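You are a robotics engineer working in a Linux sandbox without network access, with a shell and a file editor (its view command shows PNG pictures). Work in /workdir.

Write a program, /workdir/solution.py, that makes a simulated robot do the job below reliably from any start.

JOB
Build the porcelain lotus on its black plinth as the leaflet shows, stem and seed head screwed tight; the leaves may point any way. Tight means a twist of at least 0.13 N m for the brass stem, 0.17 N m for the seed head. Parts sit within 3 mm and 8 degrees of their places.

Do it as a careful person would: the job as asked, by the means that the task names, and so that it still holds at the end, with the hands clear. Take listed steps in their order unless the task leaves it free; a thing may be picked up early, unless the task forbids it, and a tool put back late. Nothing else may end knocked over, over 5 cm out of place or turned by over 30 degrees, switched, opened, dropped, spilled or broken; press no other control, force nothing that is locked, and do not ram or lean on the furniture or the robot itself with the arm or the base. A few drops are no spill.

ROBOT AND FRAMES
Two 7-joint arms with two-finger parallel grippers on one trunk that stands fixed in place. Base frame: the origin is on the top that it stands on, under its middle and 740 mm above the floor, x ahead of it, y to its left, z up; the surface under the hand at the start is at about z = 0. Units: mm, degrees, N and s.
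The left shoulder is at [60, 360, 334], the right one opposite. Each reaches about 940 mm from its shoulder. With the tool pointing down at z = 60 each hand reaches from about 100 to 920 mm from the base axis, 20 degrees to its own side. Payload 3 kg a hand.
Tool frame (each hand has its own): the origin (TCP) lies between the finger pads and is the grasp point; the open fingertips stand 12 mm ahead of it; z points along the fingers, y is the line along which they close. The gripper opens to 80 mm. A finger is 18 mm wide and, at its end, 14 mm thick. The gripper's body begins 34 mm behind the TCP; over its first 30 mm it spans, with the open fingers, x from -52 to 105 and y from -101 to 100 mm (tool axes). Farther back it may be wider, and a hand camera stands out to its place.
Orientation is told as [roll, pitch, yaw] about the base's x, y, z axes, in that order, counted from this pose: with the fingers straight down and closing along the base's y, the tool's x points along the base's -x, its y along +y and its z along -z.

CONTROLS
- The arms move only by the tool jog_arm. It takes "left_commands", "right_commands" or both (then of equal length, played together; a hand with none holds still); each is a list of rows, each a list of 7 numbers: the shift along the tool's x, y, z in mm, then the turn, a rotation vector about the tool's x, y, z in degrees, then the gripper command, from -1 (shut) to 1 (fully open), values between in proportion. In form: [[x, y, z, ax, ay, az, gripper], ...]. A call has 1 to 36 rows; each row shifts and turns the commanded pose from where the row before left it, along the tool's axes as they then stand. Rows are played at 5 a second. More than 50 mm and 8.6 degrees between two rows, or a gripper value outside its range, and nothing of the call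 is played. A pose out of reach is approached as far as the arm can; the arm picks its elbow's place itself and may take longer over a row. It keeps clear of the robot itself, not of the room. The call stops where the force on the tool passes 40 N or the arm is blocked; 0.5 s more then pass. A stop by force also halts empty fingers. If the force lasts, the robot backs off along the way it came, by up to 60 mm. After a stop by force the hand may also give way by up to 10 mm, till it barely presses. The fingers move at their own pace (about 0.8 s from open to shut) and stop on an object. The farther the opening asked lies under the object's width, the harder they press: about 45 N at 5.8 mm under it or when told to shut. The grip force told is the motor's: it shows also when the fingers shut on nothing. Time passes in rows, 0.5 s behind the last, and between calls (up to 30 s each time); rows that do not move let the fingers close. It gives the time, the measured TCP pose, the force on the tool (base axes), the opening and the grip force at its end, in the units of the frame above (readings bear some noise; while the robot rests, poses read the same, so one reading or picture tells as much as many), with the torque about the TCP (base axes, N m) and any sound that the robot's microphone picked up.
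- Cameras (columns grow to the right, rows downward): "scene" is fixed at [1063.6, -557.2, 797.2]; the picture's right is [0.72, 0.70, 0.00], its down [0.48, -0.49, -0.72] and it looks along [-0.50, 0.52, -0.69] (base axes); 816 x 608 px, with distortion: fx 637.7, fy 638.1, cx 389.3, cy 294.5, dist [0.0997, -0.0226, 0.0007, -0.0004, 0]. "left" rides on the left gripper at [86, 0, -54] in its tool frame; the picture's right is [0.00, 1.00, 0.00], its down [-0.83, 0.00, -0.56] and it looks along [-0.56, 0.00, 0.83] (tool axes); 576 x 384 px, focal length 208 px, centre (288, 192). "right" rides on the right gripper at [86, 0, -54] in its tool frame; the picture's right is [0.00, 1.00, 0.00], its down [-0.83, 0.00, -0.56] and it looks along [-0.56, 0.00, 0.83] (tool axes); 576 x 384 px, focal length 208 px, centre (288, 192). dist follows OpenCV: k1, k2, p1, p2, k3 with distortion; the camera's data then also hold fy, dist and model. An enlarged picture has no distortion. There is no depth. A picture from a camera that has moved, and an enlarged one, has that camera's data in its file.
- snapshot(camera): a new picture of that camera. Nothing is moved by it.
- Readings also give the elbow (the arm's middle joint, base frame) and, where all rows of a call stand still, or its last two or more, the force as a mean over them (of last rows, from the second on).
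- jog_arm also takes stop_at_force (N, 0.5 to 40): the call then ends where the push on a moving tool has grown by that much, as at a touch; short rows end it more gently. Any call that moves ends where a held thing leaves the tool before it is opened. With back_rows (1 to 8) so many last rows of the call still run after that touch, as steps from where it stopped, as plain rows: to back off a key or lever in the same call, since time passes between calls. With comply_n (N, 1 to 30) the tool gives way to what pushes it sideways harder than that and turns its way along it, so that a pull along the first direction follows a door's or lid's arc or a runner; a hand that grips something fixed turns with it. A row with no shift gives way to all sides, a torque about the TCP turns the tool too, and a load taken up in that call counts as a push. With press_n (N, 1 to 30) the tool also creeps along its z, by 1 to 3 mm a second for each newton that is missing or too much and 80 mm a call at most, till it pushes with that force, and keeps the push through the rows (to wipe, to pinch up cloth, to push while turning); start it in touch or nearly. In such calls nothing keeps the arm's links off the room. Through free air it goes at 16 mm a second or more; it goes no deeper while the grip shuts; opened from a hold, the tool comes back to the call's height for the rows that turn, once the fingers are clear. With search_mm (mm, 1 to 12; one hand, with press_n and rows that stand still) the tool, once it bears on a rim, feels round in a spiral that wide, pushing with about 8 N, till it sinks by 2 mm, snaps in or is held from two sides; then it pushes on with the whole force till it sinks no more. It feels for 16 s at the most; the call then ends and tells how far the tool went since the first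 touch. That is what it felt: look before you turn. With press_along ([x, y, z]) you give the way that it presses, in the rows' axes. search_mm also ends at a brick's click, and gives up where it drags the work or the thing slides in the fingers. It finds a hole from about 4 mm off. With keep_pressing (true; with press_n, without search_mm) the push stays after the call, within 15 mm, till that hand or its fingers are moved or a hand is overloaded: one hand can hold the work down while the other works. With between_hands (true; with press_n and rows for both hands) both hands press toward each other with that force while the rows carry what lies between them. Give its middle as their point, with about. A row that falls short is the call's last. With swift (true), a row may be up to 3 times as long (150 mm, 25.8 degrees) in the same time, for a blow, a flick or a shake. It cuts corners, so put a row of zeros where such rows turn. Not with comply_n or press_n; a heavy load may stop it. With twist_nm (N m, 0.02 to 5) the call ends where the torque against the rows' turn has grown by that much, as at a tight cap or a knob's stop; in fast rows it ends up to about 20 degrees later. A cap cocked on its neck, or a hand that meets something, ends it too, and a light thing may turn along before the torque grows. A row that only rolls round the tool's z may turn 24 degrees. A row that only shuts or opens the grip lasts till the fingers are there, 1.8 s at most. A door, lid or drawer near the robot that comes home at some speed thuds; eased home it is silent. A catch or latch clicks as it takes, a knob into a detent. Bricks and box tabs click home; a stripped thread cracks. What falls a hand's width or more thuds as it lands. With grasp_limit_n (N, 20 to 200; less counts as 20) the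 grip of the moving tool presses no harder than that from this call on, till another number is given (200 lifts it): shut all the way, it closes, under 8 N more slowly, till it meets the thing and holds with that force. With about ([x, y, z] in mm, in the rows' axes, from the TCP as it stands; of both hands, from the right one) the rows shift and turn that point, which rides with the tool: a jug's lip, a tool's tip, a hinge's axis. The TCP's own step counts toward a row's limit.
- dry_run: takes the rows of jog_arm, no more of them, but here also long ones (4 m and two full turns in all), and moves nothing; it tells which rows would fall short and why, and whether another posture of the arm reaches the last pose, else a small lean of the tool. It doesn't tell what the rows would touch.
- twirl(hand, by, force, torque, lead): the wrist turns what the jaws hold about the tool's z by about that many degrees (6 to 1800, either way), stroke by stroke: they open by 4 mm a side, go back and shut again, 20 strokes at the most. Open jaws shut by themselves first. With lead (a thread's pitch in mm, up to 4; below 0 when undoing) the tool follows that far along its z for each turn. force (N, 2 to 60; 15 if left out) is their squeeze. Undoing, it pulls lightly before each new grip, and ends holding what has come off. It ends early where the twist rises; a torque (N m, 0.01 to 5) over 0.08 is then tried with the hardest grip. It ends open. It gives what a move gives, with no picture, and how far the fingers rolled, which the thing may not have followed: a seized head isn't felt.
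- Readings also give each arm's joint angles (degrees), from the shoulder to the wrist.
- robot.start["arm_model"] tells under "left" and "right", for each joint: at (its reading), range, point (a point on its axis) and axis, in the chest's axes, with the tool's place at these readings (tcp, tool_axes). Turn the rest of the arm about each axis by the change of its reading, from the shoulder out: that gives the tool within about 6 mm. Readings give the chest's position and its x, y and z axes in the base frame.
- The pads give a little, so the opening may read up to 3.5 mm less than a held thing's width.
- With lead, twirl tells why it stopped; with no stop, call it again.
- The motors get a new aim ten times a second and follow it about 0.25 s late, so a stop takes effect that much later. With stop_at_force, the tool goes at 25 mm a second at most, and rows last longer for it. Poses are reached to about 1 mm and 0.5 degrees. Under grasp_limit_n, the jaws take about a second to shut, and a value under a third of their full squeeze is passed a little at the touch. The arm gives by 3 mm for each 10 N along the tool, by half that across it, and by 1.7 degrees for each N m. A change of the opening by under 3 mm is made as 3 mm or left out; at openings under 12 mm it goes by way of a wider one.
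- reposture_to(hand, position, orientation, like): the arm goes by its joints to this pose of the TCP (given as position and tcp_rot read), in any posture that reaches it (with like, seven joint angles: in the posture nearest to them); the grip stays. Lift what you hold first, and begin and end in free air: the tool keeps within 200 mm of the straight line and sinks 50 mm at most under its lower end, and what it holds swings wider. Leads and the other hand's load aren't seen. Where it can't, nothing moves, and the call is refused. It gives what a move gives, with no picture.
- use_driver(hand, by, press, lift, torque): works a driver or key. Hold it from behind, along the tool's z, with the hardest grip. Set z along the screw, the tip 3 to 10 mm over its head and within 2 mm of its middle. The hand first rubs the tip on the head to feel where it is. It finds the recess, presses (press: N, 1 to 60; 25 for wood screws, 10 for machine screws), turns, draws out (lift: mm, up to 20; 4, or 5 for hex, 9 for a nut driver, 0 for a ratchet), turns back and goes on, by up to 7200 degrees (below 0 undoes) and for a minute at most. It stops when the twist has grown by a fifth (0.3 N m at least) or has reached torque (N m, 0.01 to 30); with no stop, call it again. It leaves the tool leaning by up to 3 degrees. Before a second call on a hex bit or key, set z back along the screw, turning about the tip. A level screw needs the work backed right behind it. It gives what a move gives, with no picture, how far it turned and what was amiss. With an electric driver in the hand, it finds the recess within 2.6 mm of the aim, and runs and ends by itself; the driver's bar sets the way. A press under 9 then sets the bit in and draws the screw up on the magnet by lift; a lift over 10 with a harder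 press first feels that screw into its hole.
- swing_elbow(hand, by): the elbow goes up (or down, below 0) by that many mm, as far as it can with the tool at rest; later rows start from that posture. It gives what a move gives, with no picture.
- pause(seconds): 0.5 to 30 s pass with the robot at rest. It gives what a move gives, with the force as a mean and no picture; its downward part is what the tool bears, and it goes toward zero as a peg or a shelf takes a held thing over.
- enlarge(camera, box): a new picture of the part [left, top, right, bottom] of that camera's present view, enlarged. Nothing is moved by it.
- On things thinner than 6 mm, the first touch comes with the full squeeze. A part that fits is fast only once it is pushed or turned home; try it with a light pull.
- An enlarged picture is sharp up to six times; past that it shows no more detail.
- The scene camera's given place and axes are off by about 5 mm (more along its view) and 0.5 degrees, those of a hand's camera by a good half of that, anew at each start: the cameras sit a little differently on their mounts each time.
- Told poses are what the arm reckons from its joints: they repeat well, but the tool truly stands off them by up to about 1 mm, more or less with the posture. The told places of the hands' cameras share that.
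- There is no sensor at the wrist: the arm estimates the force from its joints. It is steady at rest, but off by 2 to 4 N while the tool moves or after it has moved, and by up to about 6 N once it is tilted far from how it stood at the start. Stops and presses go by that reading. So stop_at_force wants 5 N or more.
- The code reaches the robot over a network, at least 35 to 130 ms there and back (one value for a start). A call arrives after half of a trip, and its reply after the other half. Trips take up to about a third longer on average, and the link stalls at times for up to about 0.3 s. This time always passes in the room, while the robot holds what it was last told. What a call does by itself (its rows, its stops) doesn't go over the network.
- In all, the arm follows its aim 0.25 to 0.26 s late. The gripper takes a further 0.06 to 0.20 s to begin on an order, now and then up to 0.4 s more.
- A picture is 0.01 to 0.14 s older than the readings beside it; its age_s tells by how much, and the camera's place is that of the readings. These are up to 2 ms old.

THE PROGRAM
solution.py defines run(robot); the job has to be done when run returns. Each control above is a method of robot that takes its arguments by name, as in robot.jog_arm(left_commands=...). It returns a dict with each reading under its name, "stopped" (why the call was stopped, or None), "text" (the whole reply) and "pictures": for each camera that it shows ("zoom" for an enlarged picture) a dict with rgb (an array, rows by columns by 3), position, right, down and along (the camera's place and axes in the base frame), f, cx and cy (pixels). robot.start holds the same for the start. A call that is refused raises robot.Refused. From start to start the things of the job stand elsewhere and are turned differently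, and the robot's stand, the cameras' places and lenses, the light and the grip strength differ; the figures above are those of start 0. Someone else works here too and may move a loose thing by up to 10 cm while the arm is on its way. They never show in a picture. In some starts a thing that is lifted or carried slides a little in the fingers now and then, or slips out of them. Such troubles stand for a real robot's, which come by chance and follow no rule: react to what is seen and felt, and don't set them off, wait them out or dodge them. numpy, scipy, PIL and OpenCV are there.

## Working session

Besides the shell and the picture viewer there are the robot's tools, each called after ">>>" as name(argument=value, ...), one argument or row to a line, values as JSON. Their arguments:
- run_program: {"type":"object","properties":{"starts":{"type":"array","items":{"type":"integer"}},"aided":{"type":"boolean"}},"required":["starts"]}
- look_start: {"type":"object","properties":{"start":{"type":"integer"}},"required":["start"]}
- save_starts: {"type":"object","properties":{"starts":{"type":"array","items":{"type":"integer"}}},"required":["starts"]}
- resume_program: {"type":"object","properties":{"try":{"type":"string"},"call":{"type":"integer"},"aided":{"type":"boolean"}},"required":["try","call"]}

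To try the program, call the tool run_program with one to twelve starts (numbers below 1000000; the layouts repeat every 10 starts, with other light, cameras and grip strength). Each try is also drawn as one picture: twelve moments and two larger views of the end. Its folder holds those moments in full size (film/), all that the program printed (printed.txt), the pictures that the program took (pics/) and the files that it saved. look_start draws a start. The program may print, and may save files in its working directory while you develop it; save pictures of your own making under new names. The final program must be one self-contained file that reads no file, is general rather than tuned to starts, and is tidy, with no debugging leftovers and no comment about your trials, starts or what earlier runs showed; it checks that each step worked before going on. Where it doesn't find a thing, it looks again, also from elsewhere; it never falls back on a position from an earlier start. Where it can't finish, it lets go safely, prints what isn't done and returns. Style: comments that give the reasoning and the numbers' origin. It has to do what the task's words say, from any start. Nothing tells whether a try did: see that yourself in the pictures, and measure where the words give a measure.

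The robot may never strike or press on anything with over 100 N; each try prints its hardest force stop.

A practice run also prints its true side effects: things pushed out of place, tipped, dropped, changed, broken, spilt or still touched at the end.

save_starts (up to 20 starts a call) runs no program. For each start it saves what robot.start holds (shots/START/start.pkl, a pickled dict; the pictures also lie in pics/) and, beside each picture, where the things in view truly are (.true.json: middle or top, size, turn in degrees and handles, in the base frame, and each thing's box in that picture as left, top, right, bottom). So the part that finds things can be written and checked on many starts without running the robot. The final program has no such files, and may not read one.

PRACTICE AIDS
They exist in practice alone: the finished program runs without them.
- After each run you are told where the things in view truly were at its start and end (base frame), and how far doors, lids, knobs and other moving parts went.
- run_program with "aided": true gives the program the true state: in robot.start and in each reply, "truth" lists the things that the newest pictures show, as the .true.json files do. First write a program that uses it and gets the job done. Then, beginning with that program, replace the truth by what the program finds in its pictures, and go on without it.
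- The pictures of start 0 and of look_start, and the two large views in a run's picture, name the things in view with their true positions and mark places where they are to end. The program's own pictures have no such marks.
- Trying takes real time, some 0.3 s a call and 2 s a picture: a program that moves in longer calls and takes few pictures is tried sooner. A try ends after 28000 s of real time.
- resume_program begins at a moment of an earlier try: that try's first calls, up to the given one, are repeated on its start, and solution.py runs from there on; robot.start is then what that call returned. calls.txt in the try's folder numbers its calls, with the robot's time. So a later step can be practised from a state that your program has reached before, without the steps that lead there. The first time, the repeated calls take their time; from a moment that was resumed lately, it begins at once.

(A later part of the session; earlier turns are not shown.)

```bash
cd /workdir/work; cat src/job.py
```

```text
# ---------------------------------------------------------------- the job

@dataclass
class Grip:
    height: float           # of the TCP over the part's underside; the fingertips stay off its petals or stalk
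    pitches: tuple          # of the hand against the part's axis, best first
    width: float            # what the jaws read on it
    opening: float          # for the approach
    force: float = 200      # no limit


FIRM = 32       # N; the pads then slip on the stem's foot or the seed head at about twice the twist asked for
# At a pitch of 40 degrees the stem passes the palm, so low parts can be brought near their seats.
GRIPS = {STEM: Grip(155, (0, 40), 8, 30), BEAD: Grip(17.5, (40, 25, 0), 17, 32),
         LARGE_LEAF: Grip(17.5, (40, 25, 0), 17, 32), SMALL_LEAF: Grip(17.5, (40, 25, 0), 17, 32),
         SEPALS: Grip(17.5, (0, 15, 30), 17, 26), WIDEST: Grip(20.5, (0, 14), 17, 25),
         WIDE: Grip(20.5, (0, 14), 17, 25), NARROW: Grip(22.5, (0, 14), 17, 24),
         SMALLEST: Grip(26, (0, 20), 57, 70, 20),       # too tight for fingers inside: by two opposite tips
         SEED_HEAD: Grip(24, (0, 40), 26, 40, FIRM)}

ORDER = (STEM, BEAD, LARGE_LEAF, BEAD, SMALL_LEAF, BEAD, SEPALS, WIDEST, WIDE, NARROW, SMALLEST, SEED_HEAD)
PETAL_YAWS = {SEPALS: 90, WIDEST: 0, WIDE: 22.5, NARROW: 90, SMALLEST: 0}      # the leaflet's view from above
DRAG = {SEPALS: 0, WIDEST: 0, WIDE: 0, NARROW: 0, SMALLEST: 0}
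TURNS, LEAD = {STEM: 4, SEED_HEAD: 6}, 1.25        # from resting on the thread to its stop; M8
FIRST_TURN = 45     # degrees that make a thread catch, so that the part can be let go
TIP_TOP = PLINTH_TOP + STEM_LENGTH
SURE = 0.36         # a part that is there scores 0.45 to 0.9, a wrong guess about 0.25
SHOULDER = TIP_TOP - 13.5       # where the thread ends and the full rod begins
PECKS = [0.75 * np.sqrt(k) * heading(137.5 * k) for k in range(20)]     # a sunflower's spiral, 1.3 mm apart


class Lotus:
    def __init__(self, robot):
        self.hands = [Hand(robot, 'right'), Hand(robot, 'left')]
        self.plinth, self.stack = None, []      # the stack lists the kinds of the parts that sit

    def other(self, hand):
        return self.hands[hand is self.hands[0]]

    @property
    def level(self):
        """The height at which the next part belongs."""
        return PLINTH_TOP + sum(kind.height for kind in self.stack)

    # ------------------------------------------------ finding

    def fit_plinth(self, view, near, within):
        """Updates the plinth's pose from a view from the side, where the flower hides little of it."""
        places = near * [1, 1, 0] + grid(steps(within, 3), steps(within, 3), [0])[:, None]
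        place, axes = best_pose(PLINTH.shape[::2], [view], places, spins(90, 4), 2.5)
        plinth = Part(PLINTH, *refine(PLINTH.shape, [view], place, axes, FLAT, UP, (4, 3, 2, 1.5, 1, 1)))
        if plinth.score([view]) > SURE:
            self.plinth = plinth
        return self.plinth is plinth

    def find_plinth(self, hand, survey):
        return any(self.fit_plinth(hand.zoom(spot, 110), spot[0], 30) for _, spot in survey.spots(PLINTH)[:2])

    def surveys(self, lookout):
        """What both hands see from this lookout."""
        for hand in self.hands:
            hand.to_lookout()
        surveys = {}
        for hand in self.hands:
            hand.to_lookout(lookout)
            surveys[hand] = hand.survey()
        return surveys

    def find(self, kind):
        """Such a part, the hand on its side, and that hand's survey."""
        for lookout in LOOKOUTS:
            surveys = self.surveys(lookout)
            if not any(self.find_plinth(*pair) for pair in surveys.items()):
                continue
            spots = [(merit, spot, hand) for hand in self.hands for merit, spot in surveys[hand].spots(kind)
                     if (spot.mean(0) - self.plinth.place)[1] * hand.side > -20]
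            for _, spot, hand in sorted(spots, key=lambda found: -found[0]):
                if self.on_flower(spot[0], surveys[hand].view.eye):
                    continue
                self.other(hand).to_lookout()
                views = hand.stereo(spot, kind.reach + 22 - 0.5 * kind.size * (kind in LEAVES))
                score, part = recognise(kind, views, spot, surveys[hand].table)
                if score > SURE and np.hypot(*(part.place - self.plinth.place)[:2]) > 12:
                    return hand, part, surveys[hand]
        raise Setback(f'no {kind.name} is to be seen')

    def on_flower(self, spot, eye):
        """Whether the line of sight to this spot passes the parts that are on the stem."""
        sight = np.linspace(spot, eye, 60)
        sight = sight[sight[:, 2] < self.level]
        return len(self.stack) > 1 and np.hypot(*(sight - self.plinth.place)[:, :2].T).min() < 30

    # ------------------------------------------------ picking up

    def grasps(self, part):
        """TCP poses that hold the part so that it can go on the stem, each with a cost."""
        grip, kind = GRIPS[part.kind], part.kind
        if part.tilt > 60:      # on its side: from above, with its top toward the camera
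            R = attitude(np.degrees(np.arctan2(-part.axes[1, 2], -part.axes[0, 2])))
            if kind is BEAD:
                return [(0, part.at(9) + 3 * UP, turn(UP, way) @ R) for way in (0, 180)]
            R = righting(R[:, 0], part.axes[:, 2]) @ R
            return [(abs(length - 95), part.at(length) - 4 * R[:, 2], R) for length in (95, 80, 110)]
        yaws = (part.yaw + steps(30, 10) if kind in LEAVES else           # the blade lies under the hand
                part.yaw + np.arange(30, 360, 60) if kind is SMALLEST else np.arange(0, 360, 10))
        return [(100 * rank + 0.6 * abs(yaw - part.yaw) * (kind in LEAVES),
                 part.at(grip.height + 0.14 * max(pitch - grip.pitches[0], 0) * (kind in PETAL_YAWS)),
                 righting(UP, part.axes[:, 2]) @ attitude(yaw, pitch))
                for rank, pitch in enumerate(grip.pitches) for yaw in yaws]

    def choose_grasp(self, hand, part, survey, avoid):
        """The grasp in reach whose way in and out is the clearest, with the wrist well inside its range."""
        points, choices = hand_points(GRIPS[part.kind].opening), []
        for cost, p, R in self.grasps(part):
            way = p + np.array([0 * UP, -20 * R[:, 2], -60 * R[:, 2], 90 * UP])
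            body = way[:, None] + points @ R.T
            radius, z = np.hypot(*(body - self.plinth.place)[..., :2].T), body[..., 2].T
            flower = np.sum((z < TIP_TOP + 15) & (radius < np.where(z < 125, 115, 75))) * bool(self.stack)
            yaw, lean = hand.split(R)
            bearing = np.degrees(np.arctan2(p[1] - 360 * hand.side, p[0] - 60))        # from the shoulder
            wrist = way[2] * [1, 1, 0] + TRAVEL * UP - 210 * R[:, 2] - [60, 360 * hand.side, 334]
            strain = 100 * (max(abs(yaw - bearing + 45 * hand.side) - 140, 0)          # joint 7: 164 either way
                            + max(np.linalg.norm(wrist) - 735, 0))                     # stretched at 780
            cost += survey.crowding(body, part).sum() + 50 * flower + strain
            cost += 0.2 * abs(yaw - 0.8 * np.linalg.norm(lean) * hand.side)
            cost += 300 * sum(abs(wrap(yaw - before)) < 15 for before in avoid)
            choices.append((cost, p, R))
        for _, p, R in sorted(choices, key=lambda choice: choice[0]):
            before = p - 60 * R[:, 2]
            if hand.reaches((aloft(before), R), (before, R), (p, R), (aloft(p), R)):
                return p, R
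        raise Setback(f'the {part.kind.name} is out of reach')

    def line_up(self, hand, part, survey, avoid):
        """Brings the open hand before the part and looks again: someone may have moved it meanwhile."""
        hand.opening = GRIPS[part.kind].opening
        for _ in range(3):
            p, R = self.choose_grasp(hand, part, survey, avoid)
            hand.rise()
            hand.move((aloft(p - 60 * R[:, 2]), R))
            hand.move((p - 60 * R[:, 2], R))
            view = hand.zoom(part.points, 10)
            seen = from_near_by(view, part)
            if seen.score([view]) < SURE:
                break
            if seen.axes[:, 2] @ part.axes[:, 2] < 0 and part.kind is BEAD:
                seen = seen.reversed()
            if seen.axes[:, 2] @ part.axes[:, 2] > np.cos(np.radians(6)):
                avoid.append(hand.split(R)[0])
                turned = righting(part.axes[:, 2], seen.axes[:, 2])
                return seen, seen.place + turned @ (p - part.place), turned @ R
            part = seen
        raise Setback(f'the {part.kind.name} is no longer where it was')

    def pick_up(self, hand, part, survey, avoid):
        kind, grip = part.kind, GRIPS[part.kind]
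        seen, p, R = self.line_up(hand, part, survey, avoid)
        hand.move((p - 35 * R[:, 2], R))
        if not (hand.go((p - 3 * R[:, 2], R), stop_at_force=10) and hand.settle(p, R)):
            hand.go((p - 60 * R[:, 2], R), step=20)
            raise Setback(f'something is in the way to the {kind.name}')

        hand.grip(0, grasp_limit_n=grip.force)
        if abs(hand.width - grip.width) > 4:
            hand.let_go()
            raise Setback(f'the jaws did not close on the {kind.name}')
        if kind is BEAD and seen.axes[:, 2] @ R[:, 0] < -0.9:
            seen = seen.reversed()
        hand.held, hand.source = seen.seen_from(hand.p, hand.R), (hand.p, hand.R)
        hand.held.place[1] -= hand.held.at(-hand.held.place @ hand.held.axes[:, 2])[1]      # the jaws centre it
        hand.move((hand.p + 20 * UP, hand.R), step=10)
        hand.rise()

    def put_back(self, hand):
        """Sets the held part down where it came from; the stem, whose peg is hard to meet, on the plinth."""
        p, R = hand.source
        if hand.held.kind is STEM:
            R = hand.upright(0)
            p = self.plinth.at(PLINTH_TOP - 5) + [0, 33 * hand.side, 0] - R @ hand.held.place
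        hand.rise()
        hand.move((aloft(p), R))
        hand.move((p + 35 * UP, R))
        for _ in range(3):
            if hand.go((p, R), stop_at_force=7) or 'blocked' not in hand.reply['stopped']:
                break
        hand.let_go()

    # ------------------------------------------------ threading

    def threading_axes(self, hand):
        """Tool axes that hold the part upright and turned as it is to sit. The leaves point ahead,
        which leaves both sides free for a hand to hold the plinth."""
        kind, axis = hand.held.kind, hand.held.axes[:, 2]
        yaw = 0.8 * np.degrees(np.arctan2(axis[0], -axis[2])) * hand.side      # a leaning hand comes from its own side
        yaw += FIRST_TURN / 2 * (kind in TURNS)
        if kind in LEAVES or kind in PETAL_YAWS:
            wanted = 0 if kind in LEAVES else wrap(self.plinth.yaw, 90) + PETAL_YAWS[kind] + DRAG[kind]
            yaw += wrap(wanted - hand.held.moved(0, hand.upright(yaw)).yaw, kind.period)
        return hand.upright(yaw)

    def sight_post(self, hand):
        """The foot of the upright through the stud or the stem's tip, as this hand sees it."""
        shape, base = (TIP, PLINTH_TOP * UP) if self.stack else (STUD, 0 * UP)
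        view = hand.zoom(self.plinth.place + base + shape[0, 2] * UP, 22)
        places = self.plinth.place + base + grid(steps(8, 0.8), steps(8, 0.8), [0])
        place, axes = refine(shape, [view], *best_pose(shape, [view], places, LEVEL, 0.7), FLAT, reaches=(1, 1, 0.6, 0.4))
        if scores(shape, [view], place[None], LEVEL, 0.3)[0] > SURE:
            return place - base

    def approach(self, hand, top):
        """Looks at the post from 60 mm aside, where the held part does not hide it, then hovers over it."""
        for lookout in LOOKOUTS:
            R = self.threading_axes(hand)
            yaw, lean = hand.split(R)
            aside, steep = 60 * heading(yaw), attitude(yaw, min(np.linalg.norm(lean), 40))
            hand.move((aloft(self.plinth.place + aside), steep))
            hand.look_in_hand()
            hover = (top + 12) * UP - R @ hand.held.place
            hand.move((self.plinth.place + aside + hover, steep))
            post = self.sight_post(hand)
            if post is not None:
                self.plinth.place = post
                hand.move((post + hover, R))
                return
            hand.rise()         # the plinth may have been moved
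            hand.move((np.array([500, 330 * hand.side, TRAVEL + 60]), steep))
            self.other(hand).to_lookout(lookout)
            self.find_plinth(self.other(hand), self.other(hand).survey())
            self.other(hand).to_lookout()
        raise Setback('the top of the stem is not to be seen')

    def feel_foot(self, hand):
        """Touches the stud beside the foot's hole, which tells how far the stem hangs from the hand."""
        p, R = hand.p, hand.R
        hand.move((p + 6.5 * R[:, 1], R))
        if not hand.go((hand.p - 22 * UP, R), stop_at_force=7):
            hand.held.place = hand.held.at(STUD_TOP - hand.held.moved(hand.p, hand.R).place[2])
        hand.move((hand.p + 8 * UP, R), (p * [1, 1, 0] + (hand.p[2] + 8) * UP, R))

    def lowest_base(self, hand):
        """How low the held part can be brought: onto its seat, unless the stem's tip meets the
        hand or the hand meets the parts below before that."""
        kind = hand.held.kind
        if kind in TURNS:
            return self.level + TURNS[kind] * LEAD - 0.5 * (kind is SEED_HEAD)
        body = (hand_points(hand.width) - hand.held.place) @ hand.held.axes
        radius, below = np.hypot(body[:, 0], body[:, 1]), self.stack[-1]
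        tops = self.level + (below.top - below.height) * (below is not STEM)
        return max(self.level, tops + 4 - body[radius > kind.size, 2].min(), TIP_TOP + 4 - body[radius < 6, 2].min(initial=TIP_TOP))

    def peck(self, hand, p, R, ledge, spread):
        """Lowers the held part, whose underside is at z = 0 for the TCP place p, past this ledge.
        Where it catches there, it is lifted and tried again in a spiral. Tells whether it went by."""
        lowest, above = self.lowest_base(hand), ledge + 4
        for offset in spread * np.array(PECKS):
            hand.settle(p + offset + above * UP, R)
            hand.go((p + offset + (lowest - 3 * (hand.held.kind in TURNS)) * UP, R), stop_at_force=7)
            base = hand.p[2] - p[2]
            if base < max((ledge + lowest) / 2, ledge - 7):
                return base < SHOULDER - 7 or lowest > SHOULDER or self.peck(hand, p + offset, R, SHOULDER, 0.45)
            above = base + 3
            hand.move((hand.p + 3 * UP, R))
        return False

    def thread(self, hand):
        """Brings the held part down over the stud or the stem. These take it only from about 1 mm
        off, and the stem's shoulder from half that."""
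        kind = hand.held.kind
        top = TIP_TOP if self.stack else STUD_TOP
        for _ in range(3):
            self.approach(hand, top)
            if kind is STEM:
                self.feel_foot(hand)
            hand.look_in_hand()
            R = self.threading_axes(hand)
            p = self.plinth.place - R @ hand.held.place
            if self.peck(hand, p, R, top, 1):
                return
            hand.move((hand.p * [1, 1, 0] + (p[2] + top + 12) * UP, R), step=10)
        raise Setback(f'the {kind.name} does not go on')

    def put_on(self, hand, part, survey, avoid):
        kind = part.kind
        self.pick_up(hand, part, survey, avoid)
        self.thread(hand)
        if kind in TURNS:
            self.plinth.place = hand.held.moved(hand.p, hand.R).place * [1, 1, 0]
            hand.swivel(self.plinth.place, FIRST_TURN, FIRST_TURN * LEAD / 360)
        hand.let_go()

    def side_view(self, hand, kind):
        """A view of the plinth and the stem, in which heights show against the plinth."""
        R = turn([1, 0, 0], -30 * hand.side) @ attitude(0, 20)
        hand.opening = 80.0
        hand.move((self.plinth.place + [-20, 230 * hand.side, 370] - R @ hand.lens_place, R))
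        wanted = Part(kind, self.plinth.at(self.level), np.eye(3))
        return hand.zoom(np.vstack([self.plinth.points, wanted.points, self.plinth.at(TIP_TOP + 25)]), 12)

    def inspect(self, hand, kind):
        """The pose of such a part on the stem; None if neither hand sees it there."""
        for hand in (hand, self.other(hand)):
            self.other(hand).to_lookout()
            view = self.side_view(hand, kind)
            if not self.fit_plinth(view, self.plinth.place, 12):
                any(self.find_plinth(*pair) for pair in self.surveys(LOOKOUTS[0]).items())
                continue
            heights = np.arange(self.level - 6, self.level + 14 if kind in TURNS else TIP_TOP, 1.5)
            places = self.plinth.place + grid(steps(1, 1), [0], heights)[:, None]
            place, axes = best_pose(kind.shape[::2], [view], places, spins(kind.period, 4), 1.2)
            part = Part(kind, *refine(kind.shape, [view], place, axes, np.eye(3)[::2], UP if kind.period else ()))
            if part.score([view]) > SURE:
                return part

    # ------------------------------------------------ screwing

    def hold_plinth(self, hand):
        """The plinth is loose and would turn along. Both fingertips press on it, far apart, with the
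        hand lying low under the other one: near the middle, or as near as the petals let the camera."""
        yaw, near = 65 * hand.side + wrap(self.plinth.yaw - 65 * hand.side, 90), 55 if self.stack else 28
        hand.opening = 68.0
        hand.move(*[(self.plinth.at(z) + r * heading(yaw), attitude(yaw, 69)) for r, z in ((150, 200), (90, 80), (near, 50))])
        hand.play([[0] * 6] * 6, press_n=22, press_along=[float(v) for v in -UP @ hand.R], keep_pressing=True)

    def stroke(self, hand, part, degrees, sink):
        """Grips the part from above, turns it, and looks where it then stands."""
        grip, R = GRIPS[part.kind], attitude(135 - 85 * hand.side)      # 270 degrees from joint 7's other end
        hand.settle(part.at(grip.height), R)
        hand.grip(0, grasp_limit_n=FIRM)
        if abs(hand.width - grip.width) > 4:
            raise Setback(f'the jaws did not close on the {part.kind.name}')
        hand.roll(degrees, sink)
        hand.grip(grip.width + 14)
        hand.roll(-degrees)
        return hand.look_at(Part(part.kind, part.at(-sink), part.axes))

    def screw(self, hand, kind, height):
        """Screws the part down by this height, and then tight."""
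        helper, grip, R = self.other(hand), GRIPS[kind], attitude(135 - 85 * hand.side)
        self.hold_plinth(helper)
        part = Part(kind, self.plinth.at(self.level + height), np.eye(3))
        hand.opening = grip.width + 14
        hand.move((aloft(part.place) + 10 * UP, R))
        hand.move((part.at(grip.height), R), stop_at_force=10)
        part = hand.look_at(part)
        count = int(np.ceil((360 * height / LEAD + 25) / 270))
        for _ in range(count):
            part = self.stroke(hand, part, (360 * height / LEAD + 25) / count, height / count)
        if kind is STEM:
            hand.rise()
            self.tighten_foot(hand, part.place * [1, 1, 0])
        else:
            self.tighten_head(hand, part)
            hand.rise()
        helper.move((helper.p + 12 * UP, helper.R))
        helper.let_go()

    def tighten_foot(self, hand, post):
        """The pads slip on the 8 mm rod at about the twist asked for; on the 24 mm foot they give more."""
        yaw = 90 * hand.side + 12
        R = attitude(yaw, 68)
        p, back = post + (PLINTH_TOP + 16) * UP + 6.5 * heading(yaw), 45 * heading(yaw)
        hand.opening = 36.0
        hand.move((aloft(p + 2.7 * back), R), (p + back + 40 * UP, R), (p + back, R))
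        for _ in range(3):
            hand.settle(p, R)
            hand.grip(0, grasp_limit_n=FIRM)
            if abs(hand.width - 24) > 4:
                raise Setback("the jaws did not close on the stem's foot")
            hand.swivel(post, 24)
            hand.grip(36)
        hand.move((p, R), (p + back, R), (p + back + 40 * UP, R), (aloft(p + 2.7 * back), R))

    def tighten_head(self, hand, head):
        """The wrist's torque is too rough a gauge. The head is tight, and the stem with it, once
        the seeds stand still while the pads slip round it."""
        for _ in range(10):
            before, head = head, self.stroke(hand, head, 25, 0)
            if abs(wrap(head.yaw - before.yaw, SEED_HEAD.period)) < 3:
                return
            if abs(wrap(head.yaw - before.yaw + 25, SEED_HEAD.period)) < 5:       # it still runs free
                head = self.stroke(hand, head, 270, 0.5)
        raise Setback('the seed head does not come tight')

    # ------------------------------------------------ the whole

    def add(self, kind):
        """Puts the next part on. After each attempt, what is seen on the stem decides how to go on."""
        hand, part, avoid = self.hands[0], None, []
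        for _ in range(6):
            done = kind not in TURNS
            try:
                if part is None:
                    hand, *found = self.find(kind)
                    self.put_on(hand, *found, avoid)
                elif kind not in TURNS:     # it hangs on the stem
                    self.put_on(hand, part, self.surveys(LOOKOUTS[0])[hand], avoid)
                if kind in TURNS:
                    height = part.place[2] - self.level + 1 if part else (TURNS[kind] - FIRST_TURN / 360) * LEAD
                    self.screw(hand, kind, max(height, 0))
                    done = True
            except Setback as setback:
                print(setback)
                self.clear_hands()
            part = self.inspect(hand, kind)
            if done and part and abs(part.place[2] - self.level) < 4:
                return self.stack.append(kind)
        raise Setback(f'the {kind.name} could not be brought to its place')

    def clear_hands(self):
        for hand in self.hands:
            if hand.held is not None and hand.width > 3:
                self.put_back(hand)
            hand.held = None
            if hand.p[2] < TRAVEL - 5:
                hand.let_go()
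        for hand in self.hands:
            hand.to_lookout()

    def build(self):
        for hand in self.hands:
            hand.calibrate()
        for kind in ORDER:
            self.add(kind)
        self.clear_hands()


def run(robot):
    lotus = Lotus(robot)
    try:
        lotus.build()
    except (Setback, robot.Refused) as reason:
        print('Stopped:', reason)
        print('Not done:', ', '.join(kind.name for kind in ORDER[len(lotus.stack):]))
```

```bash
cd /workdir/work; cat src/motion.py src/vision.py src/hand.py
```

```text
import time
from dataclasses import dataclass

import numpy as np
import cv2
from scipy.spatial.transform import Rotation

UP = np.array([0.0, 0.0, 1.0])
DOWNWARD = np.diag([-1.0, 1.0, -1.0])       # the tool's axes at roll = pitch = yaw = 0


def turn(axis, degrees):
    return Rotation.from_rotvec(np.radians(degrees) * np.asarray(axis, float)).as_matrix()


def heading(degrees):
    """The level unit vector at this angle from the base's x."""
    return np.array([np.cos(np.radians(degrees)), np.sin(np.radians(degrees)), 0.0])


def wrap(angle, period=360.0):
    return (angle + period / 2) % period - period / 2


def righting(a, b):
    """The least rotation that turns direction a into direction b."""
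    axis = np.cross(a, b)
    return turn(axis / (np.linalg.norm(axis) + 1e-12), np.degrees(np.arctan2(np.linalg.norm(axis), a @ b)))


def attitude(yaw, pitch=0.0):
    """Tool axes. With pitch > 0 the hand comes in from heading(yaw), camera on top."""
    return turn(UP, yaw) @ turn([0, 1, 0], pitch) @ DOWNWARD


class Arm:
    def __init__(self, robot, name):
        self.robot, self.name = robot, name
        self.side = 1 if name == 'left' else -1
        self.opening = 80.0
        self.read(robot.start)

    def read(self, reply):
        self.reply = reply
        self.p = np.array(reply[self.name + '_position'], float)
        self.R = Rotation.from_euler('xyz', reply[self.name + '_tcp_rot'], degrees=True).as_matrix() @ DOWNWARD
        self.width = reply[self.name + '_width']

    def commands(self, rows):
        return {self.name + '_commands': [[float(v) for v in (*row, self.opening / 40 - 1)] for row in rows]}

    def play(self, rows, **options):
        """Plays rows of shift and turn; tells whether all of them ran."""
        for i in range(0, len(rows), 36):
            self.read(self.robot.jog_arm(**self.commands(rows[i:i + 36]), **options))
            if self.reply['stopped']:
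                return False
        return True

    def split(self, R):
        """Yaw and lean of the tool. The yaw is counted within the last joint's range, whose
        middle lies about 75 degrees toward the other arm."""
        x, y, z, w = Rotation.from_matrix(R @ DOWNWARD).as_quat()
        middle = -75 * self.side
        yaw = middle + wrap(2 * np.degrees(np.arctan2(z, w)) - middle)
        return yaw, Rotation.from_matrix(turn(UP, -yaw) @ R @ DOWNWARD).as_rotvec(degrees=True)

    def rows(self, poses, step, swing):
        """Straight lines through the poses (position, axes), at most `step` mm and `swing` degrees a row."""
        rows, p, R = [], self.p, self.R
        for goal_p, goal_R in poses:
            start, (yaw0, lean0), (yaw1, lean1) = p, self.split(R), self.split(goal_R)
            angle = np.hypot(yaw1 - yaw0, np.linalg.norm(lean1 - lean0))
            count = int(max(np.linalg.norm(goal_p - start) / step, angle / swing)) + 1
            for f in np.arange(1, count + 1) / count:
                next_p = start + f * (goal_p - start)
                next_R = turn(UP, yaw0 + f * (yaw1 - yaw0)) @ turn(lean0 + f * (lean1 - lean0), 1) @ DOWNWARD
                rows.append([*(R.T @ (next_p - p)), *Rotation.from_matrix(R.T @ next_R).as_rotvec(degrees=True)])
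                p, R = next_p, next_R
        return rows

    def go(self, *poses, step=45.0, **options):
        return self.play(self.rows(poses, step, 8), **options)

    def reaches(self, *poses):
        return 'every row is in reach' in self.robot.dry_run(**self.commands(self.rows(poses, 120, 24)))['text']

    def settle(self, p, R):
        """A long move ends about 1 mm off; short ones take most of that away."""
        for _ in range(3):
            if not self.go((p, R)):
                return False
            if np.linalg.norm(self.p - p) < 0.45:
                break
        return True

    def grip(self, opening, **options):
        self.opening = float(np.clip(opening, 0, 80))
        self.play([[0] * 6], **options)

    def roll(self, degrees, advance=0.0):
        """Turns about the tool's z (clockwise from above) while advancing along it."""
        count = int(abs(degrees) / 23.5) + 1
        return self.play([[0, 0, advance / count, 0, 0, degrees / count]] * count)


# ---------------------------------------------------------------- pictures and edge fitting

class View:
    """One picture of a hand camera, its told place corrected by the camera's mount error."""

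    def __init__(self, picture, mount):
        axes = np.column_stack([picture['right'], picture['down'], picture['along']])
        self.eye = np.array(picture['position'], float) + axes @ mount[:3]
        self.axes = axes @ turn(mount[3:], 1)
        self.f, self.centre = picture['f'], np.array([picture['cx'], picture['cy']]) - 0.5
        self.rgb = np.float32(picture['rgb'])
        self.even = cv2.GaussianBlur(self.rgb, (0, 0), 1.0) / (np.median(self.rgb) + 30)
        self.fields = {}

    def project(self, points):
        q = (points - self.eye) @ self.axes
        return self.centre + self.f * q[..., :2] / np.maximum(q[..., 2:], 1.0)

    def onto(self, pixels, z):
        """Where the rays through these pixels meet the height z."""
        flat = (np.asarray(pixels, float) - self.centre) / self.f
        rays = flat @ self.axes[:, :2].T + self.axes[:, 2]
        return self.eye + rays * (np.asarray(z, float) - self.eye[2])[..., None] / rays[..., 2:]

    def pixels_per_mm(self, point):
        return self.f / max((point - self.eye) @ self.axes[:, 2], 1.0)

    def inside(self, pixels):
        return np.all((pixels > 1) & (pixels < np.array(self.rgb.shape[1::-1]) - 2), axis=-1)

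    def sample(self, image, pixels):
        flat = np.float32(pixels).reshape(-1, pixels.shape[-2], 2)
        values = cv2.remap(image, flat, None, cv2.INTER_LINEAR, borderMode=cv2.BORDER_REPLICATE)
        return values.reshape(pixels.shape[:-1] + image.shape[2:])

    def edge_field(self, blur):
        """Products of the colour gradient (xx, xy, yy), scaled so that a step reads the same
        at any blur."""
        if blur not in self.fields:
            soft = cv2.GaussianBlur(self.even, (0, 0), blur)
            gx, gy = (cv2.Sobel(soft, cv2.CV_32F, *d) * np.hypot(blur, 1.5) / 3.2 for d in ((1, 0), (0, 1)))
            self.fields[blur] = np.dstack([(a * b).sum(2) for a, b in ((gx, gx), (gx, gy), (gy, gy))])
        return self.fields[blur]


# A shape is an array with one row for each edge point: place, tangent, the normals of the two
# faces that meet there, and a radius. A row with a radius lies on the part's axis and stands
# for the outline of a cylinder, which depends on where it is seen from.

def curve(points, face_a=0.0, face_b=0.0, radius=0.0):
    rows = np.zeros((len(points), 13))
    tangents = np.gradient(points, axis=0)
    rows[:, :3], rows[:, 3:6] = points, tangents / np.linalg.norm(tangents, axis=1, keepdims=True)
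    rows[:, 6:9], rows[:, 9:12], rows[:, 12] = face_a, face_b, radius
    return rows


def line(a, b, count, *more):
    return curve(np.linspace(a, b, count + 2, dtype=float)[1:-1], *more)


def circle(radius, z, cap=1, side=0, count=24, x=0.0, y=0.0):
    """A rim, seen if its cap (facing up, or down for -1) or its side is."""
    angles = np.arange(-1, count + 1) * 2 * np.pi / count
    out = np.column_stack([np.cos(angles), np.sin(angles), 0 * angles])
    return curve(out * radius + [x, y, z], cap * UP, side * out + cap * UP * (side == 0))[1:-1]


def flanks(radius, low, high, count):
    return np.vstack([line(low * UP, high * UP, count, 0, 0, r) for r in (radius, -radius)])


def trace(shape, view, places, turns):
    """Pixels, unit normals and visibility of the shape's points, for many poses at once."""
    sight = np.einsum('nji,nj->ni', turns, view.eye - places)[:, None] - shape[:, :3]
    across = np.stack([-sight[..., 1], sight[..., 0], 0 * sight[..., 0]], -1)
    local = shape[:, :3] + shape[:, 12:] * across / (np.linalg.norm(across, axis=-1, keepdims=True) + 1e-9)
    points = places[:, None] + local @ turns.transpose(0, 2, 1)
    pixels = view.project(points)
    along = view.project(points + shape[:, 3:6] @ turns.transpose(0, 2, 1)) - pixels
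    normals = along[..., ::-1] * [1, -1] / (np.linalg.norm(along, axis=-1, keepdims=True) + 1e-9)
    facing = np.maximum((sight * shape[:, 6:9]).sum(-1), (sight * shape[:, 9:12]).sum(-1)) >= 0
    return pixels, normals, facing


def scores(shape, views, places, turns, slack):
    """For each pose, the share of its edge points that have an edge within about `slack` mm."""
    total = 0.0
    for view in views:
        pixels, n, facing = trace(shape, view, places, turns)
        blur = round(max(0.6 * slack * view.pixels_per_mm(places[0]), 1.0))
        xx, xy, yy = np.moveaxis(view.sample(view.edge_field(blur), pixels), -1, 0)
        across = xx * n[..., 0] ** 2 + 2 * xy * n[..., 0] * n[..., 1] + yy * n[..., 1] ** 2
        step = np.sqrt(np.maximum(across - 2 * (xx + yy - across), 0))     # only edges that run our way
        total += (step / (step + 0.12) * facing * view.inside(pixels)).sum(1) / facing.sum(1)
    return total / len(views)


def nearest_edges(view, pixels, normals, reach):
    """Offset along each normal (pixels) to the best edge within reach, and its weight."""
    offsets = np.arange(-np.ceil(reach) - 2, np.ceil(reach) + 3)
    strips = view.sample(view.even, pixels[:, None] + offsets[:, None] * normals[:, None])
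    slope = np.linalg.norm(strips[:, 2:] - strips[:, :-2], axis=2)
    before, middle, after = slope[:, :-2], slope[:, 1:-1], slope[:, 2:]
    merit = middle * ((middle >= before) & (middle >= after)) * np.exp(-(offsets[2:-2] / reach) ** 2)
    best = np.arange(len(pixels)), merit.argmax(1)
    peak = 0.5 * (after - before)[best] / ((2 * middle - before - after)[best] + 1e-6)
    return offsets[2:-2][best[1]] + np.clip(peak, -0.5, 0.5), (merit[best] / (merit[best] + 0.08)) ** 2


def descend(traces, count, stiffness, reaches):
    """Robust Gauss-Newton fit of `count` parameters to the nearest edges. traces(x) gives, for
    rows x of parameters, (view, pixels per mm, pixels, normals, visibility) of each view."""
    x = np.zeros(count)
    for reach in reaches:
        matrix, vector = np.diag(stiffness * np.ones(count)), -stiffness * x
        for view, scale, pixels, normals, facing in traces(x + np.vstack([0 * x, 0.1 * np.eye(count)])):
            offsets, weights = nearest_edges(view, pixels[0], normals[0], max(reach * scale, 2.0))
            offsets = offsets / scale
            weights *= facing[0] * view.inside(pixels[0]) / (1 + (2.5 * offsets / reach) ** 2)
            slopes = ((pixels[1:] - pixels[0]) * normals[0]).sum(-1) / (0.1 * scale)
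            matrix, vector = matrix + (slopes * weights) @ slopes.T, vector + slopes @ (weights * offsets)
        x = x + np.linalg.solve(matrix, vector)
    return x


def refine(shape, views, place, axes, shifts, spins=(), reaches=(2, 2, 1.5, 1, 1, 0.6, 0.6)):
    """Fits a pose, letting it shift along `shifts` and turn about `spins` (base frame)."""
    shifts, spins = np.reshape(shifts, (-1, 3)), np.reshape(spins, (-1, 3))

    def poses(x):
        return place + x[:, :len(shifts)] @ shifts, turn(x[:, len(shifts):] @ spins, 1) @ axes

    def traces(x):
        return [(view, view.pixels_per_mm(place), *trace(shape, view, *poses(x))) for view in views]

    places, turns = poses(descend(traces, len(shifts) + len(spins), 1e-3, reaches)[None])
    return places[0], turns[0]


def pad_edges(opening):
    """Edges of the black finger pads (tool frame) that a hand camera sees: the tip, the two
    seams with the white finger, and the far lower edge."""
    edges = [([8.75, 2, 8.5], [8.75, 8.7, 8.5], 8), ([8.75, 9.75, 7.5], [8.75, 9.75, -7], 12),
             ([6.7, 7.45, -8], [-7.7, 7.45, -8], 10), ([-8.75, 2, -6.75], [-8.75, 6.4, -6.75], 6)]
    return np.vstack([line(*((np.array([a, b]) + [0, opening / 2, 0]) * [1, side, 1]), count)
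                      for a, b, count in edges for side in (1, -1)])


def mount_error(picture, tool_place, tool_axes, opening):
    """How far the camera truly sits from its told place (shift, turn; its own axes), from where
    its picture shows the pads. Only the roll of the turn can be told from them."""
    view, shape = View(picture, np.zeros(6)), pad_edges(opening)
    shifts = grid(steps(9, 1), steps(9, 1), steps(15, 1.5)) @ view.axes.T
    place, axes = best_pose(shape, [view], tool_place + shifts, tool_axes[None], 0.9)
    place, axes = refine(shape, [view], place, axes, np.eye(3), view.axes[:, 2], (1.5, 1, 1, 0.5, 0.5))
    back = tool_axes @ axes.T
    eye = tool_place + back @ (view.eye - place)
    error = np.r_[(eye - view.eye) @ view.axes, Rotation.from_matrix(back).as_rotvec(degrees=True) @ view.axes]
    return error, scores(shape, [view], place[None], axes[None], 0.2)[0]


# ---------------------------------------------------------------- a hand with its camera

class Setback(Exception):
    """A step did not work."""


def hand_points(opening):
    """Points that fill the hand (tool frame), from boxes measured on its pictures."""
    w = opening / 2
    boxes = [((-9, 9), (w, w + 14), (-10, 9)), ((-9, 9), (w + 4, w + 28), (-35, -10)),      # finger
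             ((-18, 18), (0, 101), (-107, -35)), ((-52, -18), (0, 17), (-81, -44)),         # palm, box on its back
             ((-40, 40), (0, 40), (-200, -107)), ((80, 108), (0, 13), (-80, -50))]          # wrist, camera
    stalk = np.linspace([29, 0, -88], [80, 0, -67], 20)
    half = np.vstack([stalk] + [grid(*[np.linspace(a, b, int((b - a) / 6) + 2) for a, b in box]) for box in boxes])
    return np.vstack([half, half * [1, -1, 1]])


TRAVEL = 255.0      # TCP height that carries any part over the stem's tip (211) and the stem over any part
LOOKOUTS = [(500, 330, 470, 22), (400, 330, 430, 34), (600, 330, 380, 16), (480, 520, 400, 22), (480, 150, 400, 22)]


def aloft(point):
    return point * [1, 1, 0] + TRAVEL * UP


class Hand(Arm):
    """A lookout is a camera place (x, y on the hand's own side, z) and the hand's pitch. The
    first one shows that whole side of the table and is out of the other hand's way."""

    def __init__(self, robot, name):
        super().__init__(robot, name)
        self.mount, self.held = np.zeros(6), None
        told = View(robot.start['pictures'][name], self.mount)
        self.lens_place, self.lens_axes = self.R.T @ (told.eye - self.p), self.R.T @ told.axes
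        self.f, self.centre = told.f, told.centre

    def move(self, *poses, **options):
        """As go, but it has to arrive. After a press, or with the arm folded up, a call may end short."""
        for _ in range(3):
            if not self.go(*poses, **options) and 'blocked' not in self.reply['stopped']:
                break
            if np.linalg.norm(self.p - poses[-1][0]) < 4:
                return
            if not self.reply['stopped']:
                poses = poses[-1:]
        raise Setback(f'the {self.name} hand did not get through: {self.reply["stopped"]}')

    def camera_at(self, place, pitch):
        R = attitude(0, pitch)
        return place - R @ self.lens_place, R

    def to_lookout(self, lookout=LOOKOUTS[0]):
        x, y, z, pitch = lookout
        pose = self.camera_at(np.array([x, y * self.side, z]), pitch)
        if np.linalg.norm(pose[0] - self.p) > 5:
            self.opening = 80.0
            self.move(pose)

    def picture(self, box=None):
        """The camera's picture, whole or enlarged. Its told place gives the tool's pose anew."""
        time.sleep(0.4)         # the arm still creeps when a move returns
        if box is None:
            picture = self.robot.snapshot(camera=self.name)['pictures'][self.name]
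        else:
            picture = self.robot.enlarge(camera=self.name, box=[int(v) for v in box])['pictures']['zoom']
        self.R = np.column_stack([picture['right'], picture['down'], picture['along']]) @ self.lens_axes.T
        self.p = picture['position'] - self.R @ self.lens_place
        return picture

    def calibrate(self):
        for lookout in LOOKOUTS:
            self.to_lookout(lookout)
            self.mount, score = mount_error(self.picture([144, 192, 432, 384]), self.p, self.R, self.opening)
            if score > 0.6:
                return
        raise Setback(f'the {self.name} camera does not show its fingers')

    def survey(self):
        return Survey(View(self.picture(), self.mount))

    def zoom(self, points, margin):
        """An enlarged view of these points and so many mm around them."""
        around = np.reshape(points, (-1, 1, 3)) + margin * np.vstack([np.eye(3), -np.eye(3)])
        q = ((around.reshape(-1, 3) - self.p) @ self.R - self.lens_place) @ self.lens_axes - self.mount[:3]
        pixels = self.centre + self.f * q[:, :2] / np.maximum(q[:, 2:], 1)
        low, high = pixels.min(0), pixels.max(0)
        half = np.clip(np.ceil(max((high - low) / [6, 4])), 16, 96) * np.array([3, 2])      # from 1 to 6 times
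        middle = np.clip(np.round((low + high) / 2), half, [576, 384] - half)
        return View(self.picture([*(middle - half), *(middle + half)]), self.mount)

    def stereo(self, points, margin):
        """Two views from 140 mm apart, with the fingers at travelling height. The arm cannot fold
        to bring the camera nearer than x = 340, so from there it looks back."""
        x, y, _ = points.mean(0)
        views, pitch = [], np.interp(x, [290, 390], [45, 20])
        for dy in (70, -70) if self.p[1] > y else (-70, 70):
            self.move(self.camera_at(np.array([max(x - 50, 340), y + dy, TRAVEL + 95]), pitch))
            views.append(self.zoom(points, margin))
        return views

    def rise(self):
        """Straight up to travelling height."""
        if self.p[2] < TRAVEL - 5:
            self.move((aloft(self.p), self.R))

    def let_go(self):
        """Opens by 4 mm a side and draws back along the fingers."""
        self.grip(self.width + 8)
        self.held = None
        self.move((self.p - 40 * self.R[:, 2], self.R), step=25)
        self.rise()

    def swivel(self, centre, degrees, advance=0.0):
        """Turns clockwise (from above) about the upright through centre, sinking by advance."""
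        fractions = np.linspace(0, 1, int(degrees / 7.5) + 2)[1:]
        return self.go(*[(centre + turn(UP, -f * degrees) @ (self.p - centre) - f * advance * UP,
                          turn(UP, -f * degrees) @ self.R) for f in fractions])

    def look_in_hand(self):
        """Finds how the held part sits now: it may have slid or turned between the pads."""
        kind = self.held.kind
        if self.width < GRIPS[kind].width - 5:
            self.held = None
            raise Setback(f'the {kind.name} slipped out')
        was = self.held.moved(self.p, self.R)
        was.kind = LEAF_HUB if kind in LEAVES else kind     # the palm hides the blade
        view = self.zoom(was.points, 8)
        part = stem_in_hand(view, was, self.p, self.R) if kind is STEM else part_in_hand(view, was, self.p, self.R)
        if part.score([view]) < SURE:
            raise Setback(f'the {kind.name} cannot be made out in the hand')
        self.held = Part(kind, part.place, part.axes).seen_from(self.p, self.R)

    def look_at(self, near):
        """An upright part that stands within 5 mm of this one, at any yaw."""
        kind, view = near.kind, self.zoom(near.points, 8)
        places = near.place + grid(steps(5, 1), steps(5, 1), [0])[:, None]
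        place, axes = best_pose(kind.shape[::2], [view], places, spins(kind.period, 4), 1)
        part = Part(kind, *refine(kind.shape, [view], place, axes, np.eye(3), UP if kind.period else ()))
        if part.score([view]) < SURE:
            raise Setback(f'the {kind.name} is no longer where it was')
        return part

    def upright(self, yaw):
        """Tool axes near this yaw that hold the part upright."""
        axis = self.held.axes[:, 2]
        if axis[2] < -np.cos(np.radians(1.5)):      # within what the fit can tell
            return attitude(yaw)
        R = attitude(yaw, np.degrees(np.arctan2(axis[0], -axis[2])))
        return righting(R @ axis, UP) @ R
```

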